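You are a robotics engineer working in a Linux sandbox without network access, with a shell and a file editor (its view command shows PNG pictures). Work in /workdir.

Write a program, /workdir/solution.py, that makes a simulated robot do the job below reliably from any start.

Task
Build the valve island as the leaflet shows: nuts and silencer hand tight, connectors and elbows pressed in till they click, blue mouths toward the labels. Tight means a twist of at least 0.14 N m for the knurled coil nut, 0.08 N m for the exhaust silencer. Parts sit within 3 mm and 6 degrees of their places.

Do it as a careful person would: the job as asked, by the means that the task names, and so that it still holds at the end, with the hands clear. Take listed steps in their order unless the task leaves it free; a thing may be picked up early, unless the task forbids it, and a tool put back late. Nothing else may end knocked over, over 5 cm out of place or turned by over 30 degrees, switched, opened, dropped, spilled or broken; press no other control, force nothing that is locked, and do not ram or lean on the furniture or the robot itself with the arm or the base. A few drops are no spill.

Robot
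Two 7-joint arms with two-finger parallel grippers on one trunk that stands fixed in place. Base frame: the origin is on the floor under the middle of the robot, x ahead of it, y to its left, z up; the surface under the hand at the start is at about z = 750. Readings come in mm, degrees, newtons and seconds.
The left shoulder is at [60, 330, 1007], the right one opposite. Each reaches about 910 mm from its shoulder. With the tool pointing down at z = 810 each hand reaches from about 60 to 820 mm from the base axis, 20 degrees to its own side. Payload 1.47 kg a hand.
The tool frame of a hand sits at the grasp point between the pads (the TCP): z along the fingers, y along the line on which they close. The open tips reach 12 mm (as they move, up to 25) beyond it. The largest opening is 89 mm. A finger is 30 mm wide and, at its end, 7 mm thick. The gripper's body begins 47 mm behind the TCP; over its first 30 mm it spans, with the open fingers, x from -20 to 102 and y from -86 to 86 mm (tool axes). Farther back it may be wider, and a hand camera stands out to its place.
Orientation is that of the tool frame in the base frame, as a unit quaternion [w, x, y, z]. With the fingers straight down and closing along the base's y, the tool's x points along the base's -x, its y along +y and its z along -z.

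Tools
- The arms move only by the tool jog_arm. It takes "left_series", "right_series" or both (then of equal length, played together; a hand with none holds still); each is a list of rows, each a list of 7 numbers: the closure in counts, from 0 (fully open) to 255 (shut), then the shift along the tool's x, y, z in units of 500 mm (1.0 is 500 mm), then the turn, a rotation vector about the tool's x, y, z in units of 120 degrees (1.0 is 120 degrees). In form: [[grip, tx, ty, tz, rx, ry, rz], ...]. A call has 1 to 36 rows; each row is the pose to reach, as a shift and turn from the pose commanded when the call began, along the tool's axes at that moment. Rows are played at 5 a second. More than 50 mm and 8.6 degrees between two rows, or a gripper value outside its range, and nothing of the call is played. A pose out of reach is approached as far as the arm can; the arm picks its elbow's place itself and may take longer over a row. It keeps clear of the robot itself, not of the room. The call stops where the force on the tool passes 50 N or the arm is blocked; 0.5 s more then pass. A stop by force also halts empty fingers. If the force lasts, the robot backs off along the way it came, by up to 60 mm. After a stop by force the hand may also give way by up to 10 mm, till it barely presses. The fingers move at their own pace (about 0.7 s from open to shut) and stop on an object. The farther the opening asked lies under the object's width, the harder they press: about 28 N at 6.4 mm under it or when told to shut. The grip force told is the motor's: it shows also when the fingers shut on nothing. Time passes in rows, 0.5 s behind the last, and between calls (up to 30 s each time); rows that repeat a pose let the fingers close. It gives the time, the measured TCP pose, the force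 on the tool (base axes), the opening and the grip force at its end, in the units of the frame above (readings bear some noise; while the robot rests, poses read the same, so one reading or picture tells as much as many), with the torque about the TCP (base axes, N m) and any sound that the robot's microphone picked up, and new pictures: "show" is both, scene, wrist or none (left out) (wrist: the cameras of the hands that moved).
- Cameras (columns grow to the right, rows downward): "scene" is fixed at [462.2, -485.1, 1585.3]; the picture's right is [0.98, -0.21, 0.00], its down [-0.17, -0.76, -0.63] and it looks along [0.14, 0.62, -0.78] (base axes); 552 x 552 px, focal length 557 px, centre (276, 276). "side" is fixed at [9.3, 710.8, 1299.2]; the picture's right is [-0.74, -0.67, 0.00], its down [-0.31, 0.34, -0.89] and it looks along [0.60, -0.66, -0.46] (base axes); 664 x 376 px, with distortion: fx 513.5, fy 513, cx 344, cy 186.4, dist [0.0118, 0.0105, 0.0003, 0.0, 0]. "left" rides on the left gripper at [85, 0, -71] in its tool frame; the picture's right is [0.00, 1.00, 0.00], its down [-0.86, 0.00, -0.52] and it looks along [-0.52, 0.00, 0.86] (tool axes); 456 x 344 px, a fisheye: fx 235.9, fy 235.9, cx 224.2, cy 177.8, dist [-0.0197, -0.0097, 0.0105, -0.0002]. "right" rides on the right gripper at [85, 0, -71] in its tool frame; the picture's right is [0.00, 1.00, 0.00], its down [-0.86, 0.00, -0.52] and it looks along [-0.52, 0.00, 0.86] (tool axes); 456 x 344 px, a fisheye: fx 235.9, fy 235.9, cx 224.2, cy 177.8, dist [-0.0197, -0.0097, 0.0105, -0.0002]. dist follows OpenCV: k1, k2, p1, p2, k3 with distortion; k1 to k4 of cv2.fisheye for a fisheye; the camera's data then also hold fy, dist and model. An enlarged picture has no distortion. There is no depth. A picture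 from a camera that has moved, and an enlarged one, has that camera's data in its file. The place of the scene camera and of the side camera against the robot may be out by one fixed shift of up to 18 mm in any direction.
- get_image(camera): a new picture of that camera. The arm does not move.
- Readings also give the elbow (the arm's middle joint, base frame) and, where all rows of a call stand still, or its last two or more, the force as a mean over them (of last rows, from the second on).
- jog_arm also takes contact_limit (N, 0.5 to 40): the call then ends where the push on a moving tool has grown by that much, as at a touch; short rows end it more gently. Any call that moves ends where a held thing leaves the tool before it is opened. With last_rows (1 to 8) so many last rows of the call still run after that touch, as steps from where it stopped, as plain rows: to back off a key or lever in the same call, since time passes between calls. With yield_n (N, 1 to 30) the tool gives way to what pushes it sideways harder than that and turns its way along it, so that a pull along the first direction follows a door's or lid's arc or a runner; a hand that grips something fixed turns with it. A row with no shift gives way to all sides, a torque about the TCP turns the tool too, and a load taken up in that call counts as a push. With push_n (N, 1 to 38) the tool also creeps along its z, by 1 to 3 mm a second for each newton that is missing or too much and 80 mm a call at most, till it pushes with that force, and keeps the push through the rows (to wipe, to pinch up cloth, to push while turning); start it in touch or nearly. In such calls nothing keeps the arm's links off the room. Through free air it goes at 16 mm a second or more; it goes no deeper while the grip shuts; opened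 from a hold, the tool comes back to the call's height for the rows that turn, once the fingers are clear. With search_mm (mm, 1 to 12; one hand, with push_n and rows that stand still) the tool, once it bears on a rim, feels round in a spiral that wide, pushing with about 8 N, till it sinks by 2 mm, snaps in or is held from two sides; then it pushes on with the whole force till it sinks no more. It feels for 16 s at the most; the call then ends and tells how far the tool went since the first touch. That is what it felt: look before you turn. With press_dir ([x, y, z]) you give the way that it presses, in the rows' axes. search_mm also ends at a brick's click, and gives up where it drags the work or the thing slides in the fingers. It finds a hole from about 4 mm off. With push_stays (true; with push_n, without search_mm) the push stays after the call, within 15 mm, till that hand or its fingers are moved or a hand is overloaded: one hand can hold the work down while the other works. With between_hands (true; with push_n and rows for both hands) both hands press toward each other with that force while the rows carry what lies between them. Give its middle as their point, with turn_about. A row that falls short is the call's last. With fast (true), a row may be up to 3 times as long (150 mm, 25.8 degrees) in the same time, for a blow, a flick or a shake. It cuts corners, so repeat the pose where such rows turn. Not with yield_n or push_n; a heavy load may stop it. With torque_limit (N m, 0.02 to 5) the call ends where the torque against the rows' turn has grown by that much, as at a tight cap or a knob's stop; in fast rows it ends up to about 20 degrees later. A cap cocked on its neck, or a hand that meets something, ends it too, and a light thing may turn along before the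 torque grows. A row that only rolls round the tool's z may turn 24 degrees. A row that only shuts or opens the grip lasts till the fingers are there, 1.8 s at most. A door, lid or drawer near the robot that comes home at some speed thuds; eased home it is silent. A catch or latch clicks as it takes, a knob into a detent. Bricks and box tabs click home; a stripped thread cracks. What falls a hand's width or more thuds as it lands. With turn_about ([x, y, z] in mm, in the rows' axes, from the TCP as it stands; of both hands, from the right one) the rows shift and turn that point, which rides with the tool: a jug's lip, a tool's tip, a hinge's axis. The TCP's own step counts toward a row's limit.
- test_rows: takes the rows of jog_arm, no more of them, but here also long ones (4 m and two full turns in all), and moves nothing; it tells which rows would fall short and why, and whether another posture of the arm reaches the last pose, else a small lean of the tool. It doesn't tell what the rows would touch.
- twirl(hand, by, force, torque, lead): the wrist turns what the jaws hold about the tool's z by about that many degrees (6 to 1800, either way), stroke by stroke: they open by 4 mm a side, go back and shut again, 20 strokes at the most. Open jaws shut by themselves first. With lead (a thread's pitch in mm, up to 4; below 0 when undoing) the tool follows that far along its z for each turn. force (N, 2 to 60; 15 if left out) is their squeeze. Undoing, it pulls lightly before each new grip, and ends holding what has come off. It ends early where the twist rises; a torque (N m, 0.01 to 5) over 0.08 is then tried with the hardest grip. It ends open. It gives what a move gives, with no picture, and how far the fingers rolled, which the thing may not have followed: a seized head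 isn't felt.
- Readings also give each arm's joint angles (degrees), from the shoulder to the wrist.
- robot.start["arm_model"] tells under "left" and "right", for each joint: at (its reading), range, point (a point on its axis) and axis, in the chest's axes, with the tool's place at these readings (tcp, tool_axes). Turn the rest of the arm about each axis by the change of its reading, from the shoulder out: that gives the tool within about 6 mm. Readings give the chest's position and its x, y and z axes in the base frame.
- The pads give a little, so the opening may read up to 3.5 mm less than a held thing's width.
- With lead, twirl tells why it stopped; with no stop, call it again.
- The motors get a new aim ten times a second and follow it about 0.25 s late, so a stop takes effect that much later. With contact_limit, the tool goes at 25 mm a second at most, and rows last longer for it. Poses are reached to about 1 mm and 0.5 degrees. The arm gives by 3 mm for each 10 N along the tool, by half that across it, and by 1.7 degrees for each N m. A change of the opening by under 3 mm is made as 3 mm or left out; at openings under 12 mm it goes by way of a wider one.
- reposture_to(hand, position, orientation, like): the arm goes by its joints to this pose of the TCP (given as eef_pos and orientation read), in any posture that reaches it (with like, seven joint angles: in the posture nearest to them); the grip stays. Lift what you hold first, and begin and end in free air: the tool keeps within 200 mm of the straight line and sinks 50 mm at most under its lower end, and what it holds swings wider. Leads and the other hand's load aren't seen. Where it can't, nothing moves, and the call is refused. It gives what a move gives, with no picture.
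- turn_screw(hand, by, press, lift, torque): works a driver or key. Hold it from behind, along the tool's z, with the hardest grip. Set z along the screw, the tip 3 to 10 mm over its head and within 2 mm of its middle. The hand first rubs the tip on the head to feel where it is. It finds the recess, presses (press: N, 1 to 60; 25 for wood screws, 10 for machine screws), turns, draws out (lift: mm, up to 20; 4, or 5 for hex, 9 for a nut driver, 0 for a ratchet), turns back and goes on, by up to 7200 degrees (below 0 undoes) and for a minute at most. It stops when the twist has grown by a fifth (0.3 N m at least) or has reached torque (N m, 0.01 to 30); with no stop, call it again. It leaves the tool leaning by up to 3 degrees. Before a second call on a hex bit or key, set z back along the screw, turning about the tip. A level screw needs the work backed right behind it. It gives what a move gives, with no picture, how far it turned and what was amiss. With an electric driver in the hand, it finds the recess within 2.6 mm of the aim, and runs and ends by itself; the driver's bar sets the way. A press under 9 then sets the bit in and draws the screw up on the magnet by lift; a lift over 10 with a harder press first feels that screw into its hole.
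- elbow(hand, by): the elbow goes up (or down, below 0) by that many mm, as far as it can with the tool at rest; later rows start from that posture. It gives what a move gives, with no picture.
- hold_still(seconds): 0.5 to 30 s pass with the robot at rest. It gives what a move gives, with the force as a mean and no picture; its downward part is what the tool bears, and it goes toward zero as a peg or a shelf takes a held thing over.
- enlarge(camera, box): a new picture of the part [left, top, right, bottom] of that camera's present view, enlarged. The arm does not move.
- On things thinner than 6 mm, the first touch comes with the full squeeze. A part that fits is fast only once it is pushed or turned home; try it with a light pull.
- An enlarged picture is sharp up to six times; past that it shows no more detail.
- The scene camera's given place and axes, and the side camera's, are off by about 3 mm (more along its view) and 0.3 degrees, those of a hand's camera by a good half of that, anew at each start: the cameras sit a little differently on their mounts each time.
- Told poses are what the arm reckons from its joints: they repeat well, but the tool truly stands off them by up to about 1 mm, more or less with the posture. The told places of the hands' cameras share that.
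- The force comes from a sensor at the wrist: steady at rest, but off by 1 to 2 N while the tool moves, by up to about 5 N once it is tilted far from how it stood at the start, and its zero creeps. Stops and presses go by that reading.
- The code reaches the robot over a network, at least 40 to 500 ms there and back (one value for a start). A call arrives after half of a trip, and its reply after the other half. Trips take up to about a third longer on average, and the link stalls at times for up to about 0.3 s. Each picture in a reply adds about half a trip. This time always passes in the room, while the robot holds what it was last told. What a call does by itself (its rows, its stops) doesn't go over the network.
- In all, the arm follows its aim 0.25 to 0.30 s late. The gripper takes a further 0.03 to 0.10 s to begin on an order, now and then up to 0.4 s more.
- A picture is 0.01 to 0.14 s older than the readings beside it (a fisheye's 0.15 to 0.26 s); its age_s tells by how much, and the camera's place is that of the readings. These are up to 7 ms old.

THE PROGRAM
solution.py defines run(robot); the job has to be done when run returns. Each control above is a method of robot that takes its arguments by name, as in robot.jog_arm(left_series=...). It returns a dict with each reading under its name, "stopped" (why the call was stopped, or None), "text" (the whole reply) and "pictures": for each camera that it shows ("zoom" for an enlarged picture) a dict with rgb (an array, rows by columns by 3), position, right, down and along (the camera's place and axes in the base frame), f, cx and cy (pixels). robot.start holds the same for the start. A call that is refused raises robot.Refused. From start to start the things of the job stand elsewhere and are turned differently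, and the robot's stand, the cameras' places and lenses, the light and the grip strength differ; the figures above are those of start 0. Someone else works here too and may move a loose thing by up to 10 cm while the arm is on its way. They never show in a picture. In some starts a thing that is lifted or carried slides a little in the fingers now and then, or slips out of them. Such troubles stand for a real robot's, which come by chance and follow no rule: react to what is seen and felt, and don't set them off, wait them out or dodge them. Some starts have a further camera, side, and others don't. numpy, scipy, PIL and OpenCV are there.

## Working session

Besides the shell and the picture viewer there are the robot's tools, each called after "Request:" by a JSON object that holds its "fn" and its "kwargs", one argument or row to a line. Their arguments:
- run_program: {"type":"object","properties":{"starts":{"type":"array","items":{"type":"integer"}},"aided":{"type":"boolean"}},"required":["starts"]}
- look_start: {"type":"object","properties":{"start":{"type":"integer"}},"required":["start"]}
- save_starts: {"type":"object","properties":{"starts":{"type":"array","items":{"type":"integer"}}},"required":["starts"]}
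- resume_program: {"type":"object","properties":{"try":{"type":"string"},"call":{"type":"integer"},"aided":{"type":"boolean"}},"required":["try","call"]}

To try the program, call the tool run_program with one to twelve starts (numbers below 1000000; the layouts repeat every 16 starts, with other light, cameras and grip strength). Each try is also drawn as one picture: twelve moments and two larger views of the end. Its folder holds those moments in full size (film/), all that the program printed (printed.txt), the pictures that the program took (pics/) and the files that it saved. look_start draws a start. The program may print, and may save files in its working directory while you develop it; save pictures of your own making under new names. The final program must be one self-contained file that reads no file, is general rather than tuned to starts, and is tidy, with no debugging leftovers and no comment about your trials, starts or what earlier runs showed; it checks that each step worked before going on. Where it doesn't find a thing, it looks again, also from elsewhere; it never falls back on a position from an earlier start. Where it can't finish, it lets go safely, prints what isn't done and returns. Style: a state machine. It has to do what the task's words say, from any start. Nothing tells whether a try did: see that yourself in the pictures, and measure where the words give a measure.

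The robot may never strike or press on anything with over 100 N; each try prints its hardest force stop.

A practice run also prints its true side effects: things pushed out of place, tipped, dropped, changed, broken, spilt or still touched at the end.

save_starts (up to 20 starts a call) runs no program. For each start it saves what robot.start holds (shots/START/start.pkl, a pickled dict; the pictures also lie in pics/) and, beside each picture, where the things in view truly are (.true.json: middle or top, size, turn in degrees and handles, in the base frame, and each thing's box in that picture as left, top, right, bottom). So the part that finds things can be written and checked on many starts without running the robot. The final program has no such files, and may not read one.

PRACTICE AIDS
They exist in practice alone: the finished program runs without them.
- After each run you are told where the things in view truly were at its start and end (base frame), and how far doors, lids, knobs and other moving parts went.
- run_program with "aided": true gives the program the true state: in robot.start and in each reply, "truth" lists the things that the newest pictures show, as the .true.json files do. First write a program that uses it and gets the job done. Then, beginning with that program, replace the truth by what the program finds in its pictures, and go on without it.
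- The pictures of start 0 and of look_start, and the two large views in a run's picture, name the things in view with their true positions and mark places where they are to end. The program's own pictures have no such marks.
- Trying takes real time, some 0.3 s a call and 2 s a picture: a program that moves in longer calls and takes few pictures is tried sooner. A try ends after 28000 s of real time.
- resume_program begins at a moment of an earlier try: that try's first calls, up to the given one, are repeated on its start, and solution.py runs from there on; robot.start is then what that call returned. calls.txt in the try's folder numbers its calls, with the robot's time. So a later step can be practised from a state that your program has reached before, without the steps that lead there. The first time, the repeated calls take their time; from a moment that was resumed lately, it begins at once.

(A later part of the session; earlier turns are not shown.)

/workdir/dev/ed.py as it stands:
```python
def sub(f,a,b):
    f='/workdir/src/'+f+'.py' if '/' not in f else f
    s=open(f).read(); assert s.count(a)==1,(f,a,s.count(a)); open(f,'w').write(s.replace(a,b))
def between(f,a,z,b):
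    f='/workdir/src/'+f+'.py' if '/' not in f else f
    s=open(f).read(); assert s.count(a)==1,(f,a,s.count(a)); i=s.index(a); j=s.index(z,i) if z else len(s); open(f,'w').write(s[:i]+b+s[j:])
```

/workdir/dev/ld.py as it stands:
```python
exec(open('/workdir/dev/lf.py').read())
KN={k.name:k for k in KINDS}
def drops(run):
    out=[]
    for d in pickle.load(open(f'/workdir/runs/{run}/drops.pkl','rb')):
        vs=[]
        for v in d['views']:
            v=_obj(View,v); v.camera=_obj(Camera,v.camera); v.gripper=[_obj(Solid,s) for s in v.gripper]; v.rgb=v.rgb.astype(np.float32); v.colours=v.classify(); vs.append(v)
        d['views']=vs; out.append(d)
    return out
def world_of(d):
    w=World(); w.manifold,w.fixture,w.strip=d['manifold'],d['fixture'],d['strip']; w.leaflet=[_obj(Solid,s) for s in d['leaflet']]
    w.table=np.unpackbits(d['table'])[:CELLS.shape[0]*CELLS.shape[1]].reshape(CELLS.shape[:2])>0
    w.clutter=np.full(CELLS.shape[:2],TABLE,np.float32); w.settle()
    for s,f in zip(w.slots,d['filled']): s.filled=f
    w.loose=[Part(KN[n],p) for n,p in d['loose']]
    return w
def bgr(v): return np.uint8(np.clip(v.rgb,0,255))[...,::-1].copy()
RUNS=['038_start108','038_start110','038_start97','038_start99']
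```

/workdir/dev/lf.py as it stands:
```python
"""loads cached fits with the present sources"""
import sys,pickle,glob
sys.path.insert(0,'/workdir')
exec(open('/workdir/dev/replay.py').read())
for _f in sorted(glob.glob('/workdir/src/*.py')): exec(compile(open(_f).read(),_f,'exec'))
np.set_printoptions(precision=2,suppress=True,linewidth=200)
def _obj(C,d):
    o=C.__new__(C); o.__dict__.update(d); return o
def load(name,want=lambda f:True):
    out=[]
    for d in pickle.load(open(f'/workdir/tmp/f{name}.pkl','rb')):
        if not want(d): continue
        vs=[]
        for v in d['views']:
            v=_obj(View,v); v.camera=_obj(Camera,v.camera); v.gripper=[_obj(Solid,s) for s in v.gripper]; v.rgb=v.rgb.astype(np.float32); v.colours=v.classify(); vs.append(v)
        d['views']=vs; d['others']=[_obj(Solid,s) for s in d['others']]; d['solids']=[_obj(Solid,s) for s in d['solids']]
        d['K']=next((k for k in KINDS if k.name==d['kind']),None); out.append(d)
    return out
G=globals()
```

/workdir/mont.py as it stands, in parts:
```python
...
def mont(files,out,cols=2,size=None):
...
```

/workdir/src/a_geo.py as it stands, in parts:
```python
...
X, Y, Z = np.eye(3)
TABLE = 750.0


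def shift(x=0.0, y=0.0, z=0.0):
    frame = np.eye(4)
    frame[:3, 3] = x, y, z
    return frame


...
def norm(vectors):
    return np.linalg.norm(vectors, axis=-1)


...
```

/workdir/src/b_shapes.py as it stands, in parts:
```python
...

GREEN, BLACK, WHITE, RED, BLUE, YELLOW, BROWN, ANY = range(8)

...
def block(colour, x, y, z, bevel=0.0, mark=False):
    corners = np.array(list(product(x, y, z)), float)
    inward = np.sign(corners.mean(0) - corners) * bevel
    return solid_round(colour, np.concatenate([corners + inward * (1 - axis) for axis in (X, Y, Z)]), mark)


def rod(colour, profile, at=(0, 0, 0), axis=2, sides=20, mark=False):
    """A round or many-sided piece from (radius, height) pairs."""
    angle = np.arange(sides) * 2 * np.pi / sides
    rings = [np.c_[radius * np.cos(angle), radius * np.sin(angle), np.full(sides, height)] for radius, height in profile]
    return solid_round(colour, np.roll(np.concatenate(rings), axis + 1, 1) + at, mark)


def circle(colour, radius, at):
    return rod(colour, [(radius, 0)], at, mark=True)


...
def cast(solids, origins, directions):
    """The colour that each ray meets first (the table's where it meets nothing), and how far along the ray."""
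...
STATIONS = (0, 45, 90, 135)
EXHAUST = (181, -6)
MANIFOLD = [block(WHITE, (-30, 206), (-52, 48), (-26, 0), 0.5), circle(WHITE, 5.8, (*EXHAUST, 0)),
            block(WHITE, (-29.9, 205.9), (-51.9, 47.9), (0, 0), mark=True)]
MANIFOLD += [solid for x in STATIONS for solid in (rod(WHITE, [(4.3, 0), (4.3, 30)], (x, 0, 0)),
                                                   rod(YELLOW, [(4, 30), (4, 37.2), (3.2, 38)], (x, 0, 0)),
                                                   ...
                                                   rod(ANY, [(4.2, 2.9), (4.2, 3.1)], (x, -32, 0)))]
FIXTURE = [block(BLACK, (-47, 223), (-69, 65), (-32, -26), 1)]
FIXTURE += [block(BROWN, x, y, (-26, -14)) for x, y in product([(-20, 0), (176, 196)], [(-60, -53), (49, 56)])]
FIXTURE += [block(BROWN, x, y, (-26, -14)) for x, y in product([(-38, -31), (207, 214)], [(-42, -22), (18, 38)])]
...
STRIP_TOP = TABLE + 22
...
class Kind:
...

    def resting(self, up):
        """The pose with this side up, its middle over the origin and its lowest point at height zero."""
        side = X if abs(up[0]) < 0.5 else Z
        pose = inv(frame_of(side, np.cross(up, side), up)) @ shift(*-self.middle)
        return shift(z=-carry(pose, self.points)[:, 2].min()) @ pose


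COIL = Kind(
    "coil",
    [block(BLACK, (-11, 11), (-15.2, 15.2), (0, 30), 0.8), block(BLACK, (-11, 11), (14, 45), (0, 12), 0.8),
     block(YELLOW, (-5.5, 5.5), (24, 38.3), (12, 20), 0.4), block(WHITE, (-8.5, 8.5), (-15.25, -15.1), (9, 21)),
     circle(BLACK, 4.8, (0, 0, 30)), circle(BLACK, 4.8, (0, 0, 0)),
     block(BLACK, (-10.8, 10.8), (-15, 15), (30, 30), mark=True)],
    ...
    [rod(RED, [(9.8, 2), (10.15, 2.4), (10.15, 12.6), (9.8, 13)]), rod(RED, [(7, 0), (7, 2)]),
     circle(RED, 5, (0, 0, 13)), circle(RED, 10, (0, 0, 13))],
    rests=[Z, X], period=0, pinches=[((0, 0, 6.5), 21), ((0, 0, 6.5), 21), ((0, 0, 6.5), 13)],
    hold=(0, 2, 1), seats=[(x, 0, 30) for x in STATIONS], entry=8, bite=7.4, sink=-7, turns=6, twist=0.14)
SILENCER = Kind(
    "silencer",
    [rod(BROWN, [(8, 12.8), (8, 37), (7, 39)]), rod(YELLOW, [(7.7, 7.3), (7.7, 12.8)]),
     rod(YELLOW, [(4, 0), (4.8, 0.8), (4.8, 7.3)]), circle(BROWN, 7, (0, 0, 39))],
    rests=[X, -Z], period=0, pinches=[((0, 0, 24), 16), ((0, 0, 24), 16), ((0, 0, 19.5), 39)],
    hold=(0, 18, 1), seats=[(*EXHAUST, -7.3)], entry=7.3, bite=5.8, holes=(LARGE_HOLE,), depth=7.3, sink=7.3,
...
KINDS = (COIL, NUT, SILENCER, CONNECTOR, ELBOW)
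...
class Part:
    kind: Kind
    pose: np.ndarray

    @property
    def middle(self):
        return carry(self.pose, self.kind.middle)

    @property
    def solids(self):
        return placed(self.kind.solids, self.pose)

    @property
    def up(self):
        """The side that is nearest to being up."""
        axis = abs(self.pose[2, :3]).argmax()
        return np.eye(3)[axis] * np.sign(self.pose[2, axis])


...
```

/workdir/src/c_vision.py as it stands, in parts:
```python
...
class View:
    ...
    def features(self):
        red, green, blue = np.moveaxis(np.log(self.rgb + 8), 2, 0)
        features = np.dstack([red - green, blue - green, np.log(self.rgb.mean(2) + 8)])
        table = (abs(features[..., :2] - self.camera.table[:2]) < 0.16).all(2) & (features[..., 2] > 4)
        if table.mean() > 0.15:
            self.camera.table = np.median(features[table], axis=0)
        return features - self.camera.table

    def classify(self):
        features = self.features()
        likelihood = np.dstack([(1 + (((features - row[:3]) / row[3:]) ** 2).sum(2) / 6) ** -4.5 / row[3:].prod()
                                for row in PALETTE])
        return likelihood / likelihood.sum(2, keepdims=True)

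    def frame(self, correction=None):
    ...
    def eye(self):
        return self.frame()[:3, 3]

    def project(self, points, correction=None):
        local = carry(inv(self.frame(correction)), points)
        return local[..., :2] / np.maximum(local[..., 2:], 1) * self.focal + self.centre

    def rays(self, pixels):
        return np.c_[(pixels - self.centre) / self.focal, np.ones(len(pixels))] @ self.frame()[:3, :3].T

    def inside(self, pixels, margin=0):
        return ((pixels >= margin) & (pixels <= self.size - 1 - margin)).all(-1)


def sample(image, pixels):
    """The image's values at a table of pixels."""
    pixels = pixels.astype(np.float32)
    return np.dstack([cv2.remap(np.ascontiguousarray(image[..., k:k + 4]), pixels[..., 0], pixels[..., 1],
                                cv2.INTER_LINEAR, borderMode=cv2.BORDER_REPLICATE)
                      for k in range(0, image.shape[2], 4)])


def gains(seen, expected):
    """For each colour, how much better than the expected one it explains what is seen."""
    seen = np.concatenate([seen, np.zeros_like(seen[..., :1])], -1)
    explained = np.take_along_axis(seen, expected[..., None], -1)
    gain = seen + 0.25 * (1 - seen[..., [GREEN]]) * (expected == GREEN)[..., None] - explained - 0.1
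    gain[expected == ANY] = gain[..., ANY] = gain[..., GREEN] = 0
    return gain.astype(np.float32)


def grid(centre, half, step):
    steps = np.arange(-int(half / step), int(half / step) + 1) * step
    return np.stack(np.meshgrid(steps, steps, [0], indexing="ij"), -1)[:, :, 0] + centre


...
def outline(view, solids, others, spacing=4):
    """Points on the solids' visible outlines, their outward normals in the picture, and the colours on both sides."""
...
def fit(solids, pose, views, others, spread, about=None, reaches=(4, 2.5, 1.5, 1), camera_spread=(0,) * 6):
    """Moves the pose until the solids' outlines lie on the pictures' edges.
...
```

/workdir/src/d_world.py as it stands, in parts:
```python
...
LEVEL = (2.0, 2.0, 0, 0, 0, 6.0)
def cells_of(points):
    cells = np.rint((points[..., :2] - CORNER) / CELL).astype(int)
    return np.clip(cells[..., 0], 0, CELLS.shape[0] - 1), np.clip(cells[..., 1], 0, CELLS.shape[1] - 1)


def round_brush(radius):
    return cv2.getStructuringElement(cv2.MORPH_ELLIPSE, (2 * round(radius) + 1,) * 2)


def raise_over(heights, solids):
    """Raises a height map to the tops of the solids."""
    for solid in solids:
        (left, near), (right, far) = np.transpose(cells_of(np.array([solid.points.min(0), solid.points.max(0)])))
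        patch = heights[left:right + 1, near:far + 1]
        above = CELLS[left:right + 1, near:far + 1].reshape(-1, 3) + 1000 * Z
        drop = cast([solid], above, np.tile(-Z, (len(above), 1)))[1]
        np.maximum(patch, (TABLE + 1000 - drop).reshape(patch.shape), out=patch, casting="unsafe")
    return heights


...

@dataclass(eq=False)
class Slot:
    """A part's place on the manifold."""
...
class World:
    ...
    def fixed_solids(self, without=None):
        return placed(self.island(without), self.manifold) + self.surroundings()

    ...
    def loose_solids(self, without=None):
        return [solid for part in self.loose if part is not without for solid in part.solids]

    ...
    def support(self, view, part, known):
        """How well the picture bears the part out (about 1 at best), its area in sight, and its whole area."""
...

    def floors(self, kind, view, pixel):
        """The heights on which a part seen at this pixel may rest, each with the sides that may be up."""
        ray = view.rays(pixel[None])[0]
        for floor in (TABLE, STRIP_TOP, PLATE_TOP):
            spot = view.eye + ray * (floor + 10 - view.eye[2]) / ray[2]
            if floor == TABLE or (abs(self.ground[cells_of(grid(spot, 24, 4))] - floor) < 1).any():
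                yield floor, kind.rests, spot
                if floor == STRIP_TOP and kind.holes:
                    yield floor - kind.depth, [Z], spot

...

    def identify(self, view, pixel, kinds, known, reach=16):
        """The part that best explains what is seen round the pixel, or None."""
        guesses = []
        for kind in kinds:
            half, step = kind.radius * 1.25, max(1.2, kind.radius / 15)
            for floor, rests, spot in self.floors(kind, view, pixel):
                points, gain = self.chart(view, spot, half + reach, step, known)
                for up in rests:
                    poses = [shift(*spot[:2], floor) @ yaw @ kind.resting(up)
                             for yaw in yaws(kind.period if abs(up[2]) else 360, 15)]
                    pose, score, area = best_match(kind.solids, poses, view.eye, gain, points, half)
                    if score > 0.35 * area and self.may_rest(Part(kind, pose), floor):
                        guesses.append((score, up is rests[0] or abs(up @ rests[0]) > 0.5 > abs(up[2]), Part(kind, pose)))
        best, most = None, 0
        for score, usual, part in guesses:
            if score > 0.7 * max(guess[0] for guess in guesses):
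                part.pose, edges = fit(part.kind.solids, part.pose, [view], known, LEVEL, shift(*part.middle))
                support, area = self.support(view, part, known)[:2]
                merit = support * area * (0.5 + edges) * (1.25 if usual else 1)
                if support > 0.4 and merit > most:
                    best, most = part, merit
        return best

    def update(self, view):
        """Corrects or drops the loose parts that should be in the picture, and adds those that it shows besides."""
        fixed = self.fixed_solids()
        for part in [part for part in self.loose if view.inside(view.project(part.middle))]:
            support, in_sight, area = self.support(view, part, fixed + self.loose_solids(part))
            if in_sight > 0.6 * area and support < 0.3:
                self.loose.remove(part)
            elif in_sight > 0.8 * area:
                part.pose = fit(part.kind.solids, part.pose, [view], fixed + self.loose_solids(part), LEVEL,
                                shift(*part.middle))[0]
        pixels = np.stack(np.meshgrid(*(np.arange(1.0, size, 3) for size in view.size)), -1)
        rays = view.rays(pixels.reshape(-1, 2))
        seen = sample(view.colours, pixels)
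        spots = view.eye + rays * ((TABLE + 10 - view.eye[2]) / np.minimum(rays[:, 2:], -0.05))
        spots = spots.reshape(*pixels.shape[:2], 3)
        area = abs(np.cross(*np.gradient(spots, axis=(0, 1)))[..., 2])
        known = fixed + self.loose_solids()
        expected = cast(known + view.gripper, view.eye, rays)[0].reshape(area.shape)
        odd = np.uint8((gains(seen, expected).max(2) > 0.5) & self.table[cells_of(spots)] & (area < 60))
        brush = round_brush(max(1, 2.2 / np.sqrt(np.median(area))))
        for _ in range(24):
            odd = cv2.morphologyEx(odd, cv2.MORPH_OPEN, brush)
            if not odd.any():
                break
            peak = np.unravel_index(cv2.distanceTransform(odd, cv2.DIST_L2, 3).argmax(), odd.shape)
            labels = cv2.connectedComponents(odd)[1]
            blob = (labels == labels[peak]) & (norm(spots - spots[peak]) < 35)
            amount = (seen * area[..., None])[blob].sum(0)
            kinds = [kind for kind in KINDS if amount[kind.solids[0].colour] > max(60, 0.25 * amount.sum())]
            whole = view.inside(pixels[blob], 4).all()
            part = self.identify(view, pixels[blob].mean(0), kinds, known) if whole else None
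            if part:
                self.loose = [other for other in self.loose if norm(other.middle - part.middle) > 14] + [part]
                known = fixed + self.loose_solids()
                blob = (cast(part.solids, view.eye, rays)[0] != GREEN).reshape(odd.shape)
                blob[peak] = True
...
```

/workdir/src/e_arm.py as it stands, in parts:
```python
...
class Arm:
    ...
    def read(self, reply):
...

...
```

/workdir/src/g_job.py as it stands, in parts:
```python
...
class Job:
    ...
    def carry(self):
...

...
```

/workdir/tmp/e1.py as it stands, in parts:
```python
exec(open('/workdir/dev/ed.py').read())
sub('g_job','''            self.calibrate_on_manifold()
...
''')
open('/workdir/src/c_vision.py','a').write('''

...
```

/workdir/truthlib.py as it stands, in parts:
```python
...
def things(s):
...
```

View /workdir/tmp/m.png

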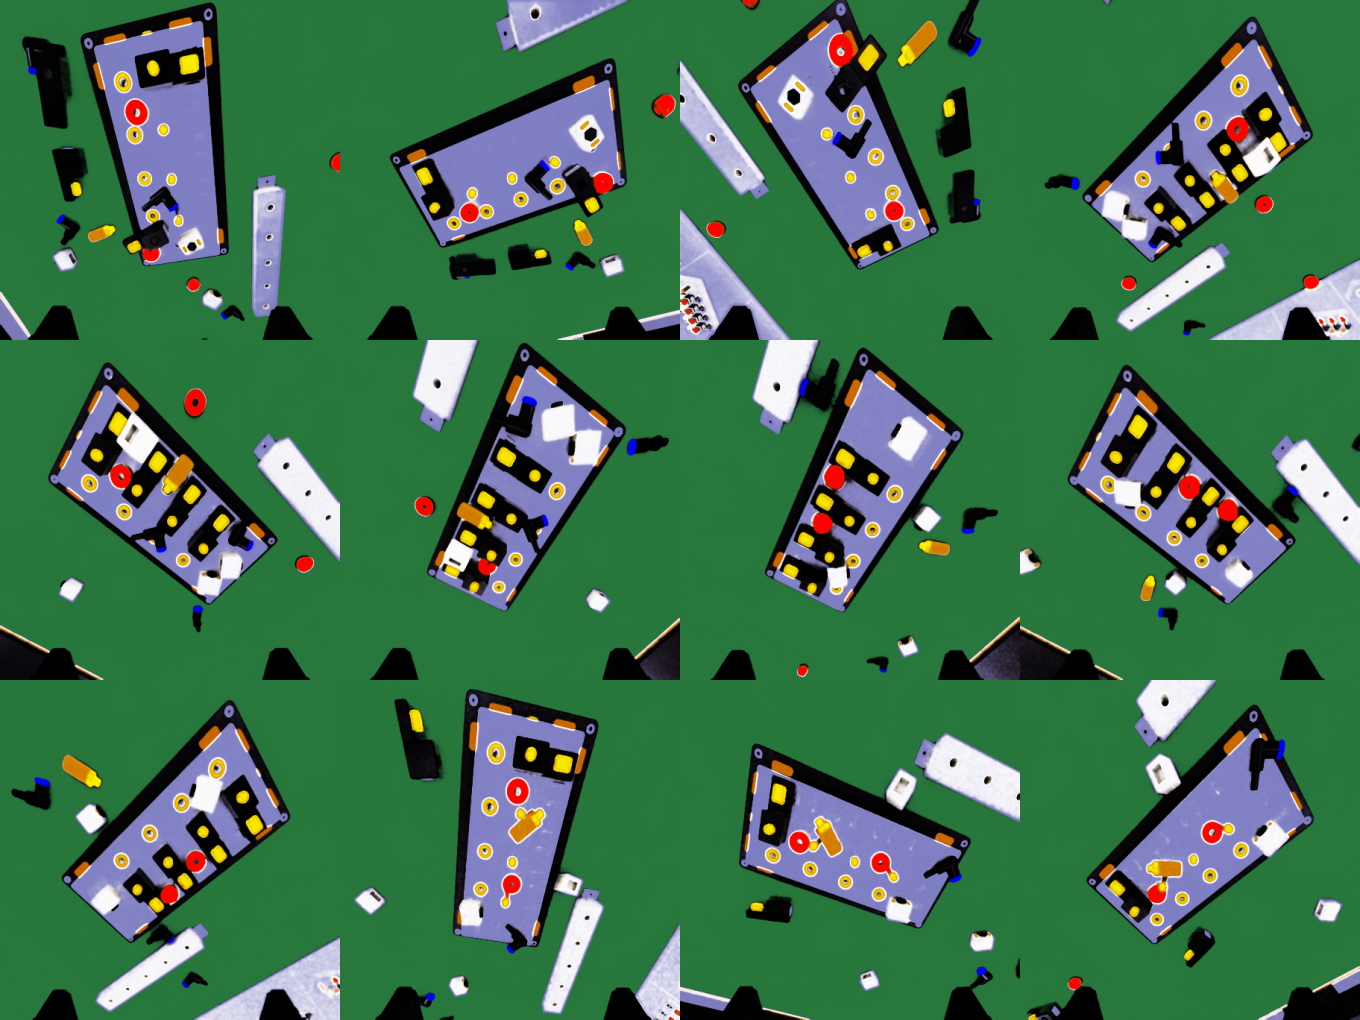

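```bash
cd /workdir; cp -r src tmp/src_037; cat > tmp/e2.py <<'EOF'
exec(open('/workdir/dev/ed.py').read())
sub('b_shapes','GREEN, BLACK, WHITE, RED, BLUE, YELLOW, BROWN, ANY = range(8)','GREEN, BLACK, WHITE, RED, BLUE, YELLOW, BROWN, METAL, ANY = range(9)')
sub('b_shapes','''MANIFOLD = [block(WHITE, (-30, 206), (-52, 48), (-26, 0), 0.5), circle(WHITE, 5.8, (*EXHAUST, 0)),
            block(WHITE, (-29.9''','''MANIFOLD = [block(METAL, (-30, 206), (-52, 48), (-26, 0), 0.5), circle(METAL, 5.8, (*EXHAUST, 0)),
            block(METAL, (-29.9''')
sub('b_shapes','(rod(WHITE, [(4.3, 0), (4.3, 30)]','(rod(METAL, [(4.3, 0), (4.3, 30)]')
sub('c_vision','''    def classify(self):
''','''    def classify(self):
        """Metal is the bluish share of what is white."""
''')
sub('c_vision','''        return likelihood / likelihood.sum(2, keepdims=True)
''','''        likelihood /= likelihood.sum(2, keepdims=True)
        bluish = 0.5 + 0.5 * np.tanh((cv2.GaussianBlur(features[..., 1] - features[..., 0], (0, 0), 1) + 0.405) / 0.03)
        return np.dstack([likelihood, likelihood[..., WHITE] * bluish])
''')
sub('c_vision','''    gain[expected == ANY] = gain[..., ANY] = gain[..., GREEN] = 0
''','''    gain[expected == ANY] = gain[..., ANY] = gain[..., GREEN] = 0
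    gain[..., METAL] = gain[..., WHITE]
''')
sub('c_vision','''    def inside(self, pixels, margin=0):''','''    def lattice(self, step):
        return np.stack(np.meshgrid(*(np.arange(0.0, size, step) for size in self.size)), -1)

    def inside(self, pixels, margin=0):''')
sub('d_world','''np.stack(np.meshgrid(*(np.arange(1.0, size, 3) for size in view.size)), -1)''','view.lattice(3)')
sub('d_world','''(seen * area[..., None])[blob].sum(0)''','''(seen * area[..., None])[blob].sum(0)[:METAL]''')
sub('b_shapes','''    def resting(self, up):''','''    def skin(self, count=200):
        """Points spread over the surface, round the middle; their normals and their colours."""
        solids = [solid for solid in self.solids if not solid.mark]
        points = RANDOM.uniform(self.points.min(0) - 1, self.points.max(0) + 1, (40 * count, 3))
        outside = [points @ solid.planes[:, :3].T + solid.planes[:, 3] for solid in solids]
        distances = np.array([values.max(1) for values in outside])
        chosen = np.flatnonzero(abs(distances.min(0)) < 0.5)[:count]
        owners = distances.argmin(0)[chosen]
        normals = [solids[owner].planes[outside[owner][k].argmax(), :3] for k, owner in zip(chosen, owners)]
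        return points[chosen] - self.middle, np.array(normals), np.array([solids[owner].colour for owner in owners])

    def resting(self, up):''')
sub('a_geo','''TABLE = 750.0
''','''TABLE = 750.0
RANDOM = np.random.default_rng(0)
''')
sub('b_shapes','''    pose: np.ndarray

    @property
    def middle(self):''','''    pose: np.ndarray
    lodged: bool = False  # it doesn't lie level on the table or stand in the strip

    @property
    def middle(self):''')
open('/workdir/src/c_vision.py','a').write('''

class Clue:
    """What a picture shows beyond the known things."""

    def __init__(self, view, known):
        pixels = view.lattice(2)
        expected, far = cast(known + view.gripper, view.eye, view.rays(pixels.reshape(-1, 2)))
        self.view, self.far = view, far.reshape(pixels.shape[:2])
        self.gain = gains(sample(view.colours, pixels), expected.reshape(self.far.shape))

    def at(self, points, colours):
        """The gains of these colours at the points; none where a point is out of sight."""
        pixels = self.view.project(points)
        column, row = np.moveaxis(np.clip(pixels + 1, 0, self.view.size - 1).astype(int) // 2, -1, 0)
        in_sight = self.view.inside(pixels) & (norm(points - self.view.eye) < self.far[row, column] + 2)
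        return self.gain[row, column, colours] * in_sight


def likely_poses(kind, seed, clues):
    """A few poses near the seed in which the part covers the most of the clues, by hill climbing from all sides."""
    points, normals, colours = kind.skin()

    def scores(poses):
        spots = carry(poses, points)
        sights = [(clue.view.eye - seed) / norm(clue.view.eye - seed) @ poses[:, :3, :3] @ normals.T for clue in clues]
        return sum((clue.at(spots, colours) * sight.clip(0)).sum(1) for clue, sight in zip(clues, sights))

    def jiggled(poses, count, distance, angle):
        poses = np.repeat(poses, count, 0)
        poses[:, :3, :3] @= Rotation.from_rotvec(RANDOM.normal(0, angle, (len(poses), 3)), degrees=True).as_matrix()
        poses[:, :3, 3] += RANDOM.normal(0, distance, (len(poses), 3))
        return poses

    poses = jiggled([shift(*seed)], 3000, kind.radius / 4, 180)
    poses = poses[scores(poses).argsort()[-50:]]
    for size in np.geomspace(1, 0.15, 12):
        broods = np.concatenate([poses[:, None], jiggled(poses, 15, 3 * size, 18 * size).reshape(-1, 15, 4, 4)], 1)
        poses = broods[np.arange(len(poses)), scores(broods.reshape(-1, 4, 4)).reshape(len(poses), -1).argmax(1)]
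    distinct = []
    for pose in poses[scores(poses).argsort()[::-1]]:
        if all(pose[:3, 2] @ other[:3, 2] < 0.9 or (kind.period and abs(pose[:3, 0] @ other[:3, 0]) < 0.9)
               for other in distinct):
            distinct.append(pose)
    return [pose @ shift(*-kind.middle) for pose in distinct[:6]]
''')
open('/workdir/src/d_world.py','a').write('''
    def merit(self, views, part, known, spread):
        """Fits the part to the pictures; gives how much it explains there, or zero if they don't bear it out."""
        part.pose, edges = fit(part.kind.solids, part.pose, views, known, spread, shift(*part.middle))
        supports, in_sight, _ = np.transpose([self.support(view, part, known) for view in views])
        gain = supports @ in_sight
        self.last = (gain / max(in_sight.sum(), 1), edges, in_sight.sum())
        return gain * (0.5 + edges) * (gain > 0.3 * in_sight.sum() + 100 and edges > 0.35)

    def examine(self, views, centre, half):
        """Finds the parts round the centre, however they lie, from pictures taken from several sides."""
        fixed = self.fixed_solids()
        for part in [part for part in self.loose if norm(part.middle - centre) < half]:
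            known = fixed + self.loose_solids(part)
            if part.lodged or not self.merit(views, part, known, LEVEL) or self.last[1] < 0.6:
                self.loose.remove(part)
        spots = np.concatenate([grid((*centre[:2], z), half, 3).reshape(-1, 3) for z in TABLE + np.arange(8, 80, 4)])
        spots = spots[self.table[cells_of(spots)] & (spots[:, 2] > self.ground[cells_of(spots)])]
        colours, clues = (BLACK, WHITE, RED, BROWN), None
        for _ in range(12):
            known = fixed + self.loose_solids()
            clues = clues or [Clue(view, known) for view in views]
            evidence = np.array([sum(clue.at(spots + 3 * aside, colour) for clue in clues for aside in (X, Y, -X, -Y, 0))
                                 for colour in colours]) / (5 * len(views))
            if evidence.max() < 0.3:
                break
            colour, seed = colours[evidence.max(1).argmax()], spots[evidence.max(0).argmax()]
            guesses = [Part(kind, pose, lodged=True) for kind in KINDS if kind.solids[0].colour == colour
                       for pose in likely_poses(kind, seed, clues)]
            merits, LAST = [], []
            for guess in guesses: merits.append(self.merit(views, guess, known, (2, 2, 2, 8, 8, 8))); LAST.append(self.last)
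            k = np.argmax(merits); print('   seed', seed, colour, round(evidence.max(), 2), guesses[k].kind.name, guesses[k].middle, np.array(LAST[k]), np.round(merits))
            if max(merits):
                self.loose.append(guesses[np.argmax(merits)])
                clues = None
            spots = spots[norm(spots - seed) > 15]
''')
EOF
python3 tmp/e2.py; cat > tmp/t12.py <<'EOF'
exec(open('/workdir/dev/ld.py').read())
import time
np.set_printoptions(precision=2,suppress=True,linewidth=200)
def draw(v,w):
    im=bgr(v); known=w.fixed_solids()
    for p in w.loose:
        if not v.inside(v.project(p.middle)): continue
        pts=outline(v,p.solids,known,2)[0]
        for q in v.project(pts): cv2.circle(im,tuple((q*16).round().astype(int)),8,(0,255,255) if p.lodged else (255,0,255),-1,cv2.LINE_AA,4)
    return im
def compare(w,d,half):
    for t in d['truth']:
        c=np.array(t['centre'])
        if norm((c-d['point'])[:2])>half: continue
        k=t['name'].split()[-1]
        if k=='coil' and any(s.filled and norm(carry(w.manifold@s.seat,COIL.middle)-c)<5 for s in w.slots): continue
        P=[p for p in w.loose if p.kind.name==k and norm(p.middle-c)<15]
        if not P: print('  MISSED',k,c,t['tilt']); continue
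        p=min(P,key=lambda p:norm(p.middle-c)); tilt=np.degrees(np.arccos(p.pose[2,2].clip(-1,1)))
        print(f"  {k:9s} {c} err {np.round(p.middle-c,1)} tilt {t['tilt']} vs {tilt:.0f}",'lodged'*p.lodged,'BAD'*int(abs(tilt-t['tilt'])>15 or norm(p.middle-c)>3.5))
    for p in w.loose:
        if norm((p.middle-d['point'])[:2])<half and p.kind is not SILENCER and not any(norm(p.middle-t['centre'])<15 and t['name'].split()[-1]==p.kind.name for t in d['truth']): print('  FALSE',p.kind.name,p.middle,p.lodged)
if __name__=='__main__':
  ims=[]
  for r in sys.argv[1:]:
    d=[d for d in drops('038_start'+r) if d['half']==160][-1]; w=world_of(d); t0=time.time()
    for v in d['views']: w.update(v)
    t1=time.time(); w.examine(d['views'],d['point'],150); print(r,t1-t0,time.time()-t1); compare(w,d,150)
    ims+=[draw(v,w) for v in d['views']]
  mont(ims,'/workdir/tmp/m.png',3,456)
EOF
python3 - <<'EOF'
exec(open('/workdir/dev/ed.py').read())
between('d_world','    def floors(self, kind, view, pixel):','    def identify(','''    def rests(self, kind, view, pixel):
        """The heights on which a part seen at this pixel may rest, each with the sides that may be up."""
        ray = view.rays(pixel[None])[0]
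        for floor, sides in [(TABLE, kind.rests)] + [(STRIP_TOP - kind.depth, [Z])] * bool(kind.holes):
            spot = view.eye + ray * (floor + 10 + (floor > TABLE) * kind.depth - view.eye[2]) / ray[2]
            if floor == TABLE or (abs(self.ground[cells_of(grid(spot, 24, 4))] - STRIP_TOP) < 1).any():
                yield floor, sides, spot

    def may_rest(self, part, floor):
        if floor > TABLE:
            return any(norm((carry(self.strip, x * X) - part.pose[:3, 3])[:2]) < 5 for x in part.kind.holes)
        return self.ground[cells_of(grid(part.middle, 4, 2))].min() < TABLE + 7 and self.table[cells_of(part.middle)]

''')
sub('d_world','in self.floors(kind, view, pixel)','in self.rests(kind, view, pixel)')
sub('b_shapes','rests=[X, -Z], period=0,','rests=[X, -Z, Z], period=0,')
EOF
python3 tmp/t12.py 110 97
```

```text
   seed [508.94  30.44 822.  ] 3 0.89 nut [508.74  37.58 789.76] [  0.76   0.83 953.81] [965. 901. 811. 882. 719. 797.]
   seed [553.94  39.44 818.  ] 2 0.88 connector [546.08  41.   797.37] [   0.74    0.85 2633.46] [2641. 1791. 1707. 2295. 2048. 1800.]
   seed [484.94 -35.56 794.  ] 1 0.87 elbow [479.75 -27.83 800.37] [   0.63    0.64 1413.01] [   0.    0.   -0.   -0.   -0.   -0.  912.    0.  762.  764.  994. 1021.]
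   seed [ 520.94 -110.56  802.  ] 2 0.86 connector [ 516.07 -121.17  792.76] [   0.74    0.58 2588.73] [2047. 1545.    0. 1767.    0. 1262.]
   seed [ 481.94 -107.56  794.  ] 2 0.85 connector [ 482.49 -116.81  792.41] [   0.78    0.6  2627.32] [1916. 2199. 1634. 2242. 1614. 1745.]
   seed [451.94  99.44 762.  ] 2 0.78 connector [457.34  98.4  741.02] [-0.92  0.   19.29] [-0. -0.  0. -0. -0.  0.]
   seed [550.94  -2.56 790.  ] 6 0.74 silencer [546.22  -5.57 789.8 ] [   0.62    0.7  1764.  ] [1128. 1308.    0.]
   seed [ 451.94 -152.56  758.  ] 2 0.74 connector [ 458.17 -147.81  742.96] [-0.33  0.    6.14] [-0. -0. -0. -0. -0. -0.]
   seed [466.94  -8.56 790.  ] 1 0.71 coil [471.72  -2.74 766.12] [ -0.1    0.   157.92] [-0. -0. -0. -0.  0. -0.  0.  0.  0. -0. -0. -0.]
   seed [472.94 -11.56 806.  ] 1 0.53 coil [501.44 -29.24 772.06] [  -0.91    0.   1022.69] [-0. -0. -0. -0. -0. -0.  0.  0.  0.  0. -0.  0.]
   seed [568.94  99.44 762.  ] 2 0.53 connector [561.4   98.09 745.14] [-1.02  0.    1.75] [-0. -0. -0. -0. -0. -0.]
   seed [472.94  60.44 786.  ] 2 0.49 connector [477.44  64.39 771.77] [0.   0.04 0.  ] [ 0.  0. -0.  0. -0. -0.]
110 6.123910188674927 38.84859538078308
  nut       [607.  21. 756.] err [0.1 0.2 0.5] tilt 0 vs 0  
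  nut       [508.  38. 788.] err [ 0.7 -0.4  1.8] tilt 0 vs 117 lodged BAD
  connector [ 482. -116.  793.] err [ 0.5 -0.8 -0.6] tilt 90 vs 93 lodged 
  connector [ 516. -122.  793.] err [ 0.1  0.8 -0.2] tilt 90 vs 90 lodged 
  connector [545.  40. 797.] err [1.1 1.  0.4] tilt 145 vs 147 lodged 
  elbow     [ 554. -106.  789.] err [1.2 0.1 0.1] tilt 90 vs 90  
  elbow     [474. -25. 791.] err [ 5.8 -2.8  9.4] tilt 86 vs 149 lodged BAD
   seed [427.98 -77.39 766.  ] 2 1.14 connector [427.91 -68.81 765.26] [   1.      0.85 2338.8 ] [3147. 2776. 2580. 1879. 2005. 2343.]
   seed [ 595.98 -113.39  758.  ] 1 1.14 elbow [ 598.69 -118.54  759.97] [   1.02    0.52 2085.11] [   0.    0.    0.    0.    0.    0. 2179. 1953.    0.    0.    0.    0.]
   seed [544.98 -56.39 802.  ] 3 0.89 nut [545.73 -53.66 794.71] [   0.78    0.84 1131.13] [1015. 1097. 1109. 1117. 1179.]
   seed [538.98 -11.39 794.  ] 3 0.89 nut [535.28  -7.34 793.01] [   0.76    0.91 1118.67] [1124. 1090.  982. 1207. 1074.  936.]
   seed [490.98  39.61 818.  ] 2 0.87 connector [489.02  36.67 794.37] [   0.75    0.64 2280.93] [1937.    0. 1849.    0.    0.    0.]
   seed [ 496.98 -122.39  794.  ] 2 0.87 connector [ 501.99 -118.88  789.64] [   0.7     0.44 2801.83] [1847. 1773.    0.    0.    0. 1838.]
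   seed [442.98 -71.39 762.  ] 1 0.75 coil [446.74 -67.54 739.09] [  0.41   0.25 531.4 ] [ 0.  0. -0.  0. -0. -0.  0.  0.  0.  0.  0.  0.]
   seed [ 451.98 -152.39  762.  ] 2 0.7 connector [ 457.16 -145.77  746.55] [ -0.2    0.   847.13] [-0. -0.  0. -0. -0. -0.]
   seed [451.98  99.61 762.  ] 2 0.62 connector [457.31  91.87 748.35] [ -0.21   0.32 800.65] [-0. -0. -0. -0.  0.  0.]
   seed [ 568.98 -152.39  758.  ] 2 0.54 connector [ 561.9  -148.79  740.17] [-1.07  0.    1.75] [-0. -0. -0.  0.  0. -0.]
   seed [448.98 -71.39 782.  ] 1 0.52 coil [444.97 -70.4  753.74] [   0.14    0.24 1406.2 ] [ 0.  0.  0.  0. -0.  0.  0.  0.  0.  0. -0.  0.]
   seed [ 577.98 -107.39  758.  ] 1 0.51 coil [ 603.89 -115.13  747.09] [  -0.06    0.31 1917.55] [-0. -0.  0. -0.  0.  0.  0.  0.  0.  0.  0.  0.]
97 4.5019919872283936 40.52802586555481
  nut       [545. -54. 794.] err [0.7 0.3 0.7] tilt 131 vs 130 lodged 
  nut       [536.  -7. 791.] err [-0.7 -0.3  2. ] tilt 25 vs 162 lodged BAD
  connector [427. -68. 764.] err [ 0.9 -0.8  1.3] tilt 90 vs 92 lodged 
  connector [ 502. -118.  793.] err [-0.  -0.9 -3.4] tilt 90 vs 110 lodged BAD
  connector [488.  38. 793.] err [ 1.  -1.3  1.4] tilt 90 vs 91 lodged 
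  elbow     [ 598. -119.  757.] err [0.7 0.5 3. ] tilt 90 vs 106 lodged BAD
```

```bash
cd /workdir; python3 - <<'EOF'
exec(open('/workdir/dev/ld.py').read())
ims=[]
D=[d for d in drops('038_start99') if d['half']==80]+[d for d in drops('038_start108') if d['half']==80]
for d in (D[0],D[1],D[4]):
  w=world_of(d)
  for v in d['views']:
    c=carry(w.manifold,(90,30,0)); p=v.project(c)
    if not v.inside(p,70): continue
    s=4; im=cv2.resize(bgr(v),None,fx=s,fy=s,interpolation=cv2.INTER_CUBIC)
    for x0 in (45,90,135):
      for sx in (-1,1):
        for x,y,z in product((11.8,13.8),(23,37),(0,6)):
            q=(v.project(carry(w.manifold,(x0+sx*x,y,z)))+.5)*s-.5; cv2.circle(im,tuple(q.round().astype(int)),1,(0,0,255) if z else (255,0,0),-1)
    ims.append(cv2.getRectSubPix(im,(450,450),tuple(map(float,p*s))))
mont(ims[:6],'/workdir/tmp/m.png',3,450)
v=D[0]['views'][0]
EOF
```

```text
(no output)
```

View /workdir/tmp/m.png

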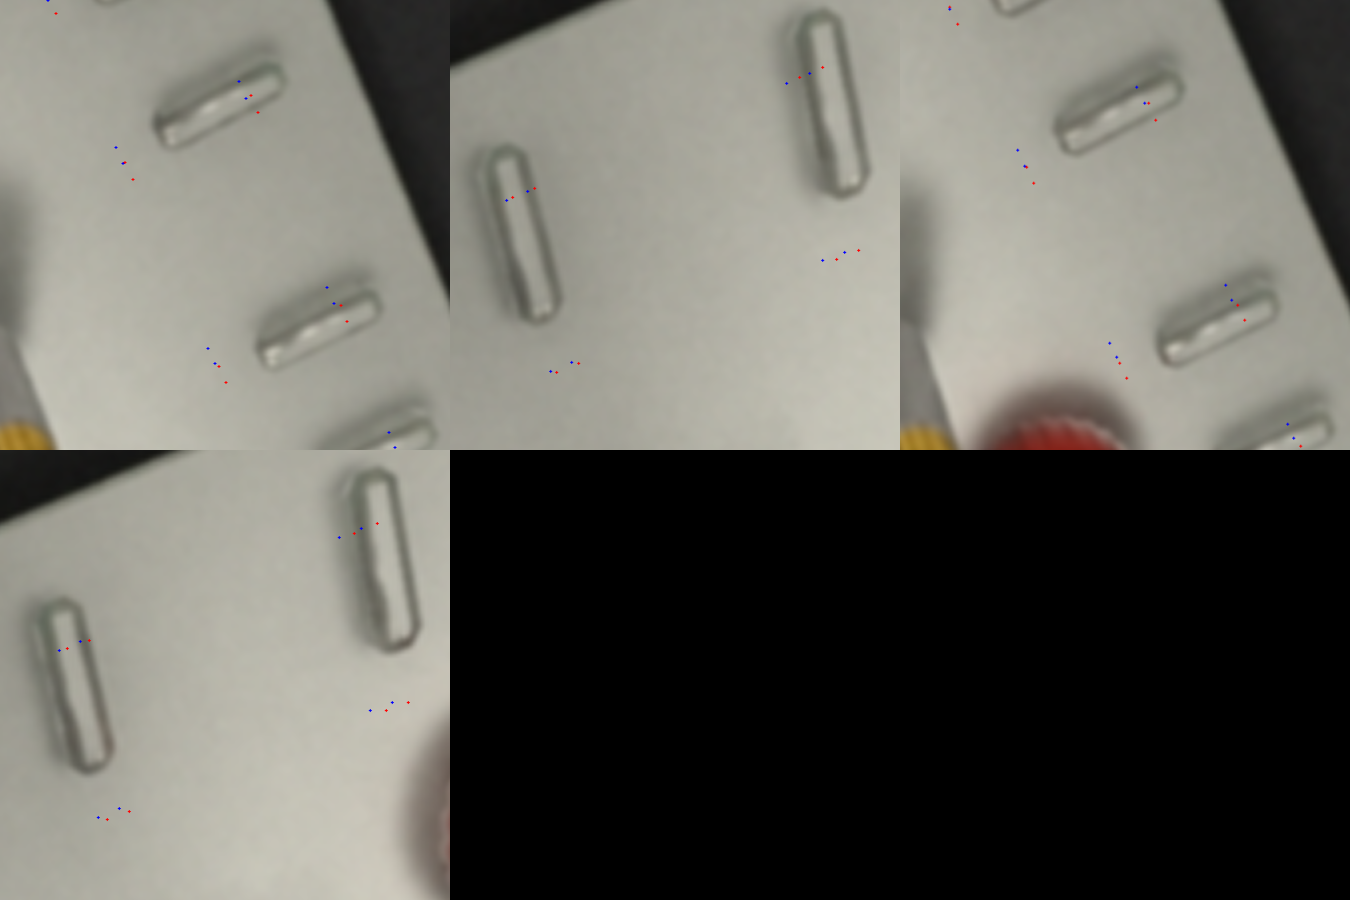

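```bash
cd /workdir; cat > tmp/e3.py <<'EOF'
exec(open('/workdir/dev/ed.py').read())
sub('b_shapes','''FIXTURE = [block(BLACK, (-47, 223), (-69, 65), (-32, -26), 1)]
''','''MANIFOLD += [block(METAL, (x + fin - 1.2, x + fin + 1.2), (27.5, 41.5), (0, 4)) for x in STATIONS for fin in (-13, 13)]
FIXTURE = [block(BLACK, (-47, 223), (-69, 65), (-32, -26), 1)]
FIXTURE += [rod(ANY, [(6.5, -26), (6.5, -24)], (x, y, 0), sides=8) for x in (-38, 214) for y in (-60, 56)]
''')
sub('b_shapes','''     circle(RED, 5, (0, 0, 13)), circle(RED, 10, (0, 0, 13))],
    rests=[Z, X],''','''     *(circle(RED, radius, z * Z) for radius, z in ((5, 13), (10, 13), (5, 0), (7, 0), (10, 2)))],
    rests=[Z, X, -Z],''')
between('c_vision','class Clue:',None,'''class Clue:
    """What a picture shows beyond the known things."""

    def __init__(self, view, known):
        pixels = view.lattice(2)
        expected, far = cast(known + view.gripper, view.eye, view.rays(pixels.reshape(-1, 2)))
        self.view, self.far = view, far.reshape(pixels.shape[:2])
        self.gain = gains(sample(view.colours, pixels), expected.reshape(self.far.shape))
        self.broad = cv2.morphologyEx(self.gain, cv2.MORPH_OPEN, round_brush(2.5 * view.focal / 500)).clip(0, 0.9)

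    def at(self, points, colours, broad=False):
        """The gains of these colours at the points, if asked only those of broad patches; none where out of sight."""
        pixels = self.view.project(points)
        column, row = np.moveaxis(np.clip(pixels + 1, 0, self.view.size - 1).astype(int) // 2, -1, 0)
        in_sight = self.view.inside(pixels) & (norm(points - self.view.eye) < self.far[row, column] + 2)
        return (self.broad if broad else self.gain)[row, column, colours] * in_sight
''')
between('d_world','''def round_brush(radius):''','def raise_over','')
sub('c_vision','def grid(centre','''def round_brush(radius):
    return cv2.getStructuringElement(cv2.MORPH_ELLIPSE, (2 * round(radius) + 1,) * 2)


def grid(centre''')
sub('d_world','''@dataclass(eq=False)
class Slot:''','''def likely_poses(kind, seed, clues, heights):
    """A few poses near the seed in which the part lies low and covers the most of the clues, by hill climbing."""
    points, normals, colours = kind.skin()
    heights = cv2.erode(heights, round_brush(1))

    def scores(poses):
        spots = carry(poses, points)
        facing = [(clue.view.eye - seed) / norm(clue.view.eye - seed) @ poses[:, :3, :3] @ normals.T for clue in clues]
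        covered = np.mean([clue.at(spots, colours) * share.clip(0) for clue, share in zip(clues, facing)], (0, 2))
        return covered - MU * (heights[cells_of(spots)] - spots[..., 2]).clip(0, 3).mean(1) - LAM * poses[:, 2, 3]

    def jiggled(poses, count, distance, angle):
        poses = np.repeat(poses, count, 0)
        poses[:, :3, :3] @= Rotation.from_rotvec(RANDOM.normal(0, angle, (len(poses), 3)), degrees=True).as_matrix()
        poses[:, :3, 3] += RANDOM.normal(0, distance, (len(poses), 3))
        return poses

    poses = jiggled([shift(*seed)], 3000, kind.radius / 3, 180)
    poses = poses[scores(poses).argsort()[-50:]]
    for size in np.geomspace(1.3, 0.12, 16):
        broods = np.concatenate([poses[:, None], jiggled(poses, 15, 3 * size, 15 * size).reshape(-1, 15, 4, 4)], 1)
        poses = broods[np.arange(len(poses)), scores(broods.reshape(-1, 4, 4)).reshape(len(poses), -1).argmax(1)]
    distinct = []
    for pose in poses[scores(poses).argsort()[::-1]]:
        if all(pose[:3, 2] @ other[:3, 2] < 0.9 or (kind.period and abs(pose[:3, 0] @ other[:3, 0]) < 0.9)
               for other in distinct):
            distinct.append(pose)
    return [pose @ shift(*-kind.middle) for pose in distinct[:6]]
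MU, LAM = 0.15, 0.002


@dataclass(eq=False)
class Slot:''')
between('d_world','        spots = np.concatenate([grid((*centre[:2], z)',None,'''        spots = np.concatenate([grid((*centre[:2], z), half, 3).reshape(-1, 3) for z in TABLE + np.arange(8, 80, 4)])
        spots = spots[self.table[cells_of(spots)]]
        colours, clues = [BLACK, WHITE, RED, BROWN], None
        for _ in range(12):
            if not clues:
                known, heights = fixed + self.loose_solids(), self.heights()
                clues = [Clue(view, known) for view in views]
                over = spots[:, 2] - heights[cells_of(spots)]
                evidence = np.mean([clue.at(spots[:, None], colours, broad=True) for clue in clues], 0)
                evidence *= np.where(over > 0, 1 - abs(over - 10) / 100, 0)[:, None]
            if evidence.max() < 0.35:
                break
            colour, seed = colours[evidence.max(0).argmax()], spots[evidence.max(1).argmax()]
            guesses = [Part(kind, pose, lodged=True) for kind in KINDS if kind.solids[0].colour == colour
                       for pose in likely_poses(kind, seed, clues, heights)]
            merits, LAST = [], []
            for guess in guesses: merits.append(self.merit(views, guess, known, SPREAD)); LAST.append(self.last)
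            k = np.argmax(merits)
            if VERBOSE: print('   seed', seed, colour, round(evidence.max(), 2), guesses[k].kind.name, guesses[k].middle, np.array(LAST[k]), np.round(merits))
            evidence[norm(spots - seed) < 15] = 0
            if max(merits):
                self.loose.append(guesses[np.argmax(merits)])
                clues = None
SPREAD, VERBOSE = (1, 1, 1, 5, 5, 5), True
''')
EOF
python3 tmp/e3.py; python3 tmp/t12.py 110 97
```

```text
   seed [556.94  39.44 794.  ] 2 0.86 connector [545.29  41.03 797.23] [   0.74    0.84 2651.87] [2619. 2175. 1680. 1992. 1566. 1936.]
   seed [508.94  45.44 790.  ] 3 0.85 nut [508.53  38.   791.41] [  0.75   0.62 971.78] [821. 816. 741. 764. 782. 731.]
   seed [478.94 -38.56 790.  ] 1 0.84 elbow [474.2  -24.86 790.38] [   0.7     0.96 1826.87] [  -0.   -0.   -0.   -0.   -0.   -0. 1860. 1858.  839. 1709.  679. 1048.]
   seed [ 520.94 -116.56  794.  ] 2 0.83 connector [ 516.42 -120.8   793.27] [   0.71    0.52 2738.69] [   0.    0. 1981. 1633.    0.    0.]
   seed [ 481.94 -122.56  790.  ] 2 0.83 connector [ 482.61 -116.55  793.17] [   0.77    0.62 2630.83] [1773.    0. 2273. 1595.    0.    0.]
   seed [553.94  -5.56 790.  ] 6 0.71 silencer [545.77  -5.57 790.6 ] [   0.62    0.73 1770.21] [1354.    0.]
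110 6.240506649017334 17.85376739501953
  nut       [607.  21. 756.] err [0.1 0.2 0.5] tilt 0 vs 0  
  nut       [508.  38. 788.] err [ 0.5 -0.   3.4] tilt 0 vs 38 lodged BAD
  connector [ 482. -116.  793.] err [ 0.6 -0.6  0.2] tilt 90 vs 93 lodged 
  connector [ 516. -122.  793.] err [0.4 1.2 0.3] tilt 90 vs 90 lodged 
  connector [545.  40. 797.] err [0.3 1.  0.2] tilt 145 vs 147 lodged 
  elbow     [ 554. -106.  789.] err [1.2 0.1 0.1] tilt 90 vs 90  
  elbow     [474. -25. 791.] err [ 0.2  0.1 -0.6] tilt 86 vs 85 lodged 
   seed [412.98 -80.39 758.  ] 1 0.88 coil [440.15 -68.99 775.1 ] [   0.04    0.38 3792.49] [ 0.  0. -0.  0. -0.  0.  0.  0.  0.  0.  0.  0.]
   seed [415.98 -65.39 758.  ] 1 0.88 coil [433.04 -68.96 775.38] [   0.19    0.22 3133.25] [0. 0. 0. 0. 0. 0. 0. 0. 0. 0. 0. 0.]
   seed [427.98 -80.39 758.  ] 1 0.88 coil [437.25 -65.9  779.4 ] [   0.21    0.29 3080.61] [0. 0. 0. 0. 0. 0. 0. 0. 0. 0. 0. 0.]
   seed [ 583.98 -110.39  758.  ] 1 0.88 elbow [ 598.69 -118.76  758.89] [   1.04    0.59 2096.39] [   0. 1113.    0.    0.    0.    0. 2396.    0.    0.    0.    0.    0.]
   seed [412.98 -80.39 758.  ] 2 0.88 connector [427.92 -68.82 765.24] [   1.      0.84 2339.68] [3128. 2543. 2086. 2754. 2550. 2863.]
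   seed [544.98 -59.39 794.  ] 3 0.87 nut [545.26 -54.44 793.19] [   0.76    0.73 1157.5 ] [1060.  884.  979.  961. 1081. 1071.]
   seed [535.98  -2.39 790.  ] 3 0.85 nut [535.16  -6.12 790.44] [   0.77    0.63 1136.06] [915. 930. 909. 993. 927. 990.]
   seed [ 499.98 -122.39  794.  ] 2 0.84 connector [ 500.36 -117.68  791.61] [   0.69    0.38 2789.55] [1696.    0.    0. 1668.    0. 1701.]
   seed [487.98  36.61 794.  ] 2 0.84 connector [488.89  39.77 794.74] [   0.67    0.36 2429.13] [1401.    0.    0.    0.    0.    0.]
97 4.706455707550049 30.886592864990234
  nut       [545. -54. 794.] err [ 0.3 -0.4 -0.8] tilt 131 vs 17 lodged BAD
  nut       [536.  -7. 791.] err [-0.8  0.9 -0.6] tilt 25 vs 43 lodged BAD
  connector [427. -68. 764.] err [ 0.9 -0.8  1.2] tilt 90 vs 92 lodged 
  connector [ 502. -118.  793.] err [-1.6  0.3 -1.4] tilt 90 vs 144 lodged BAD
  connector [488.  38. 793.] err [0.9 1.8 1.7] tilt 90 vs 142 lodged BAD
  elbow     [ 598. -119.  757.] err [0.7 0.2 1.9] tilt 90 vs 87 lodged 
```

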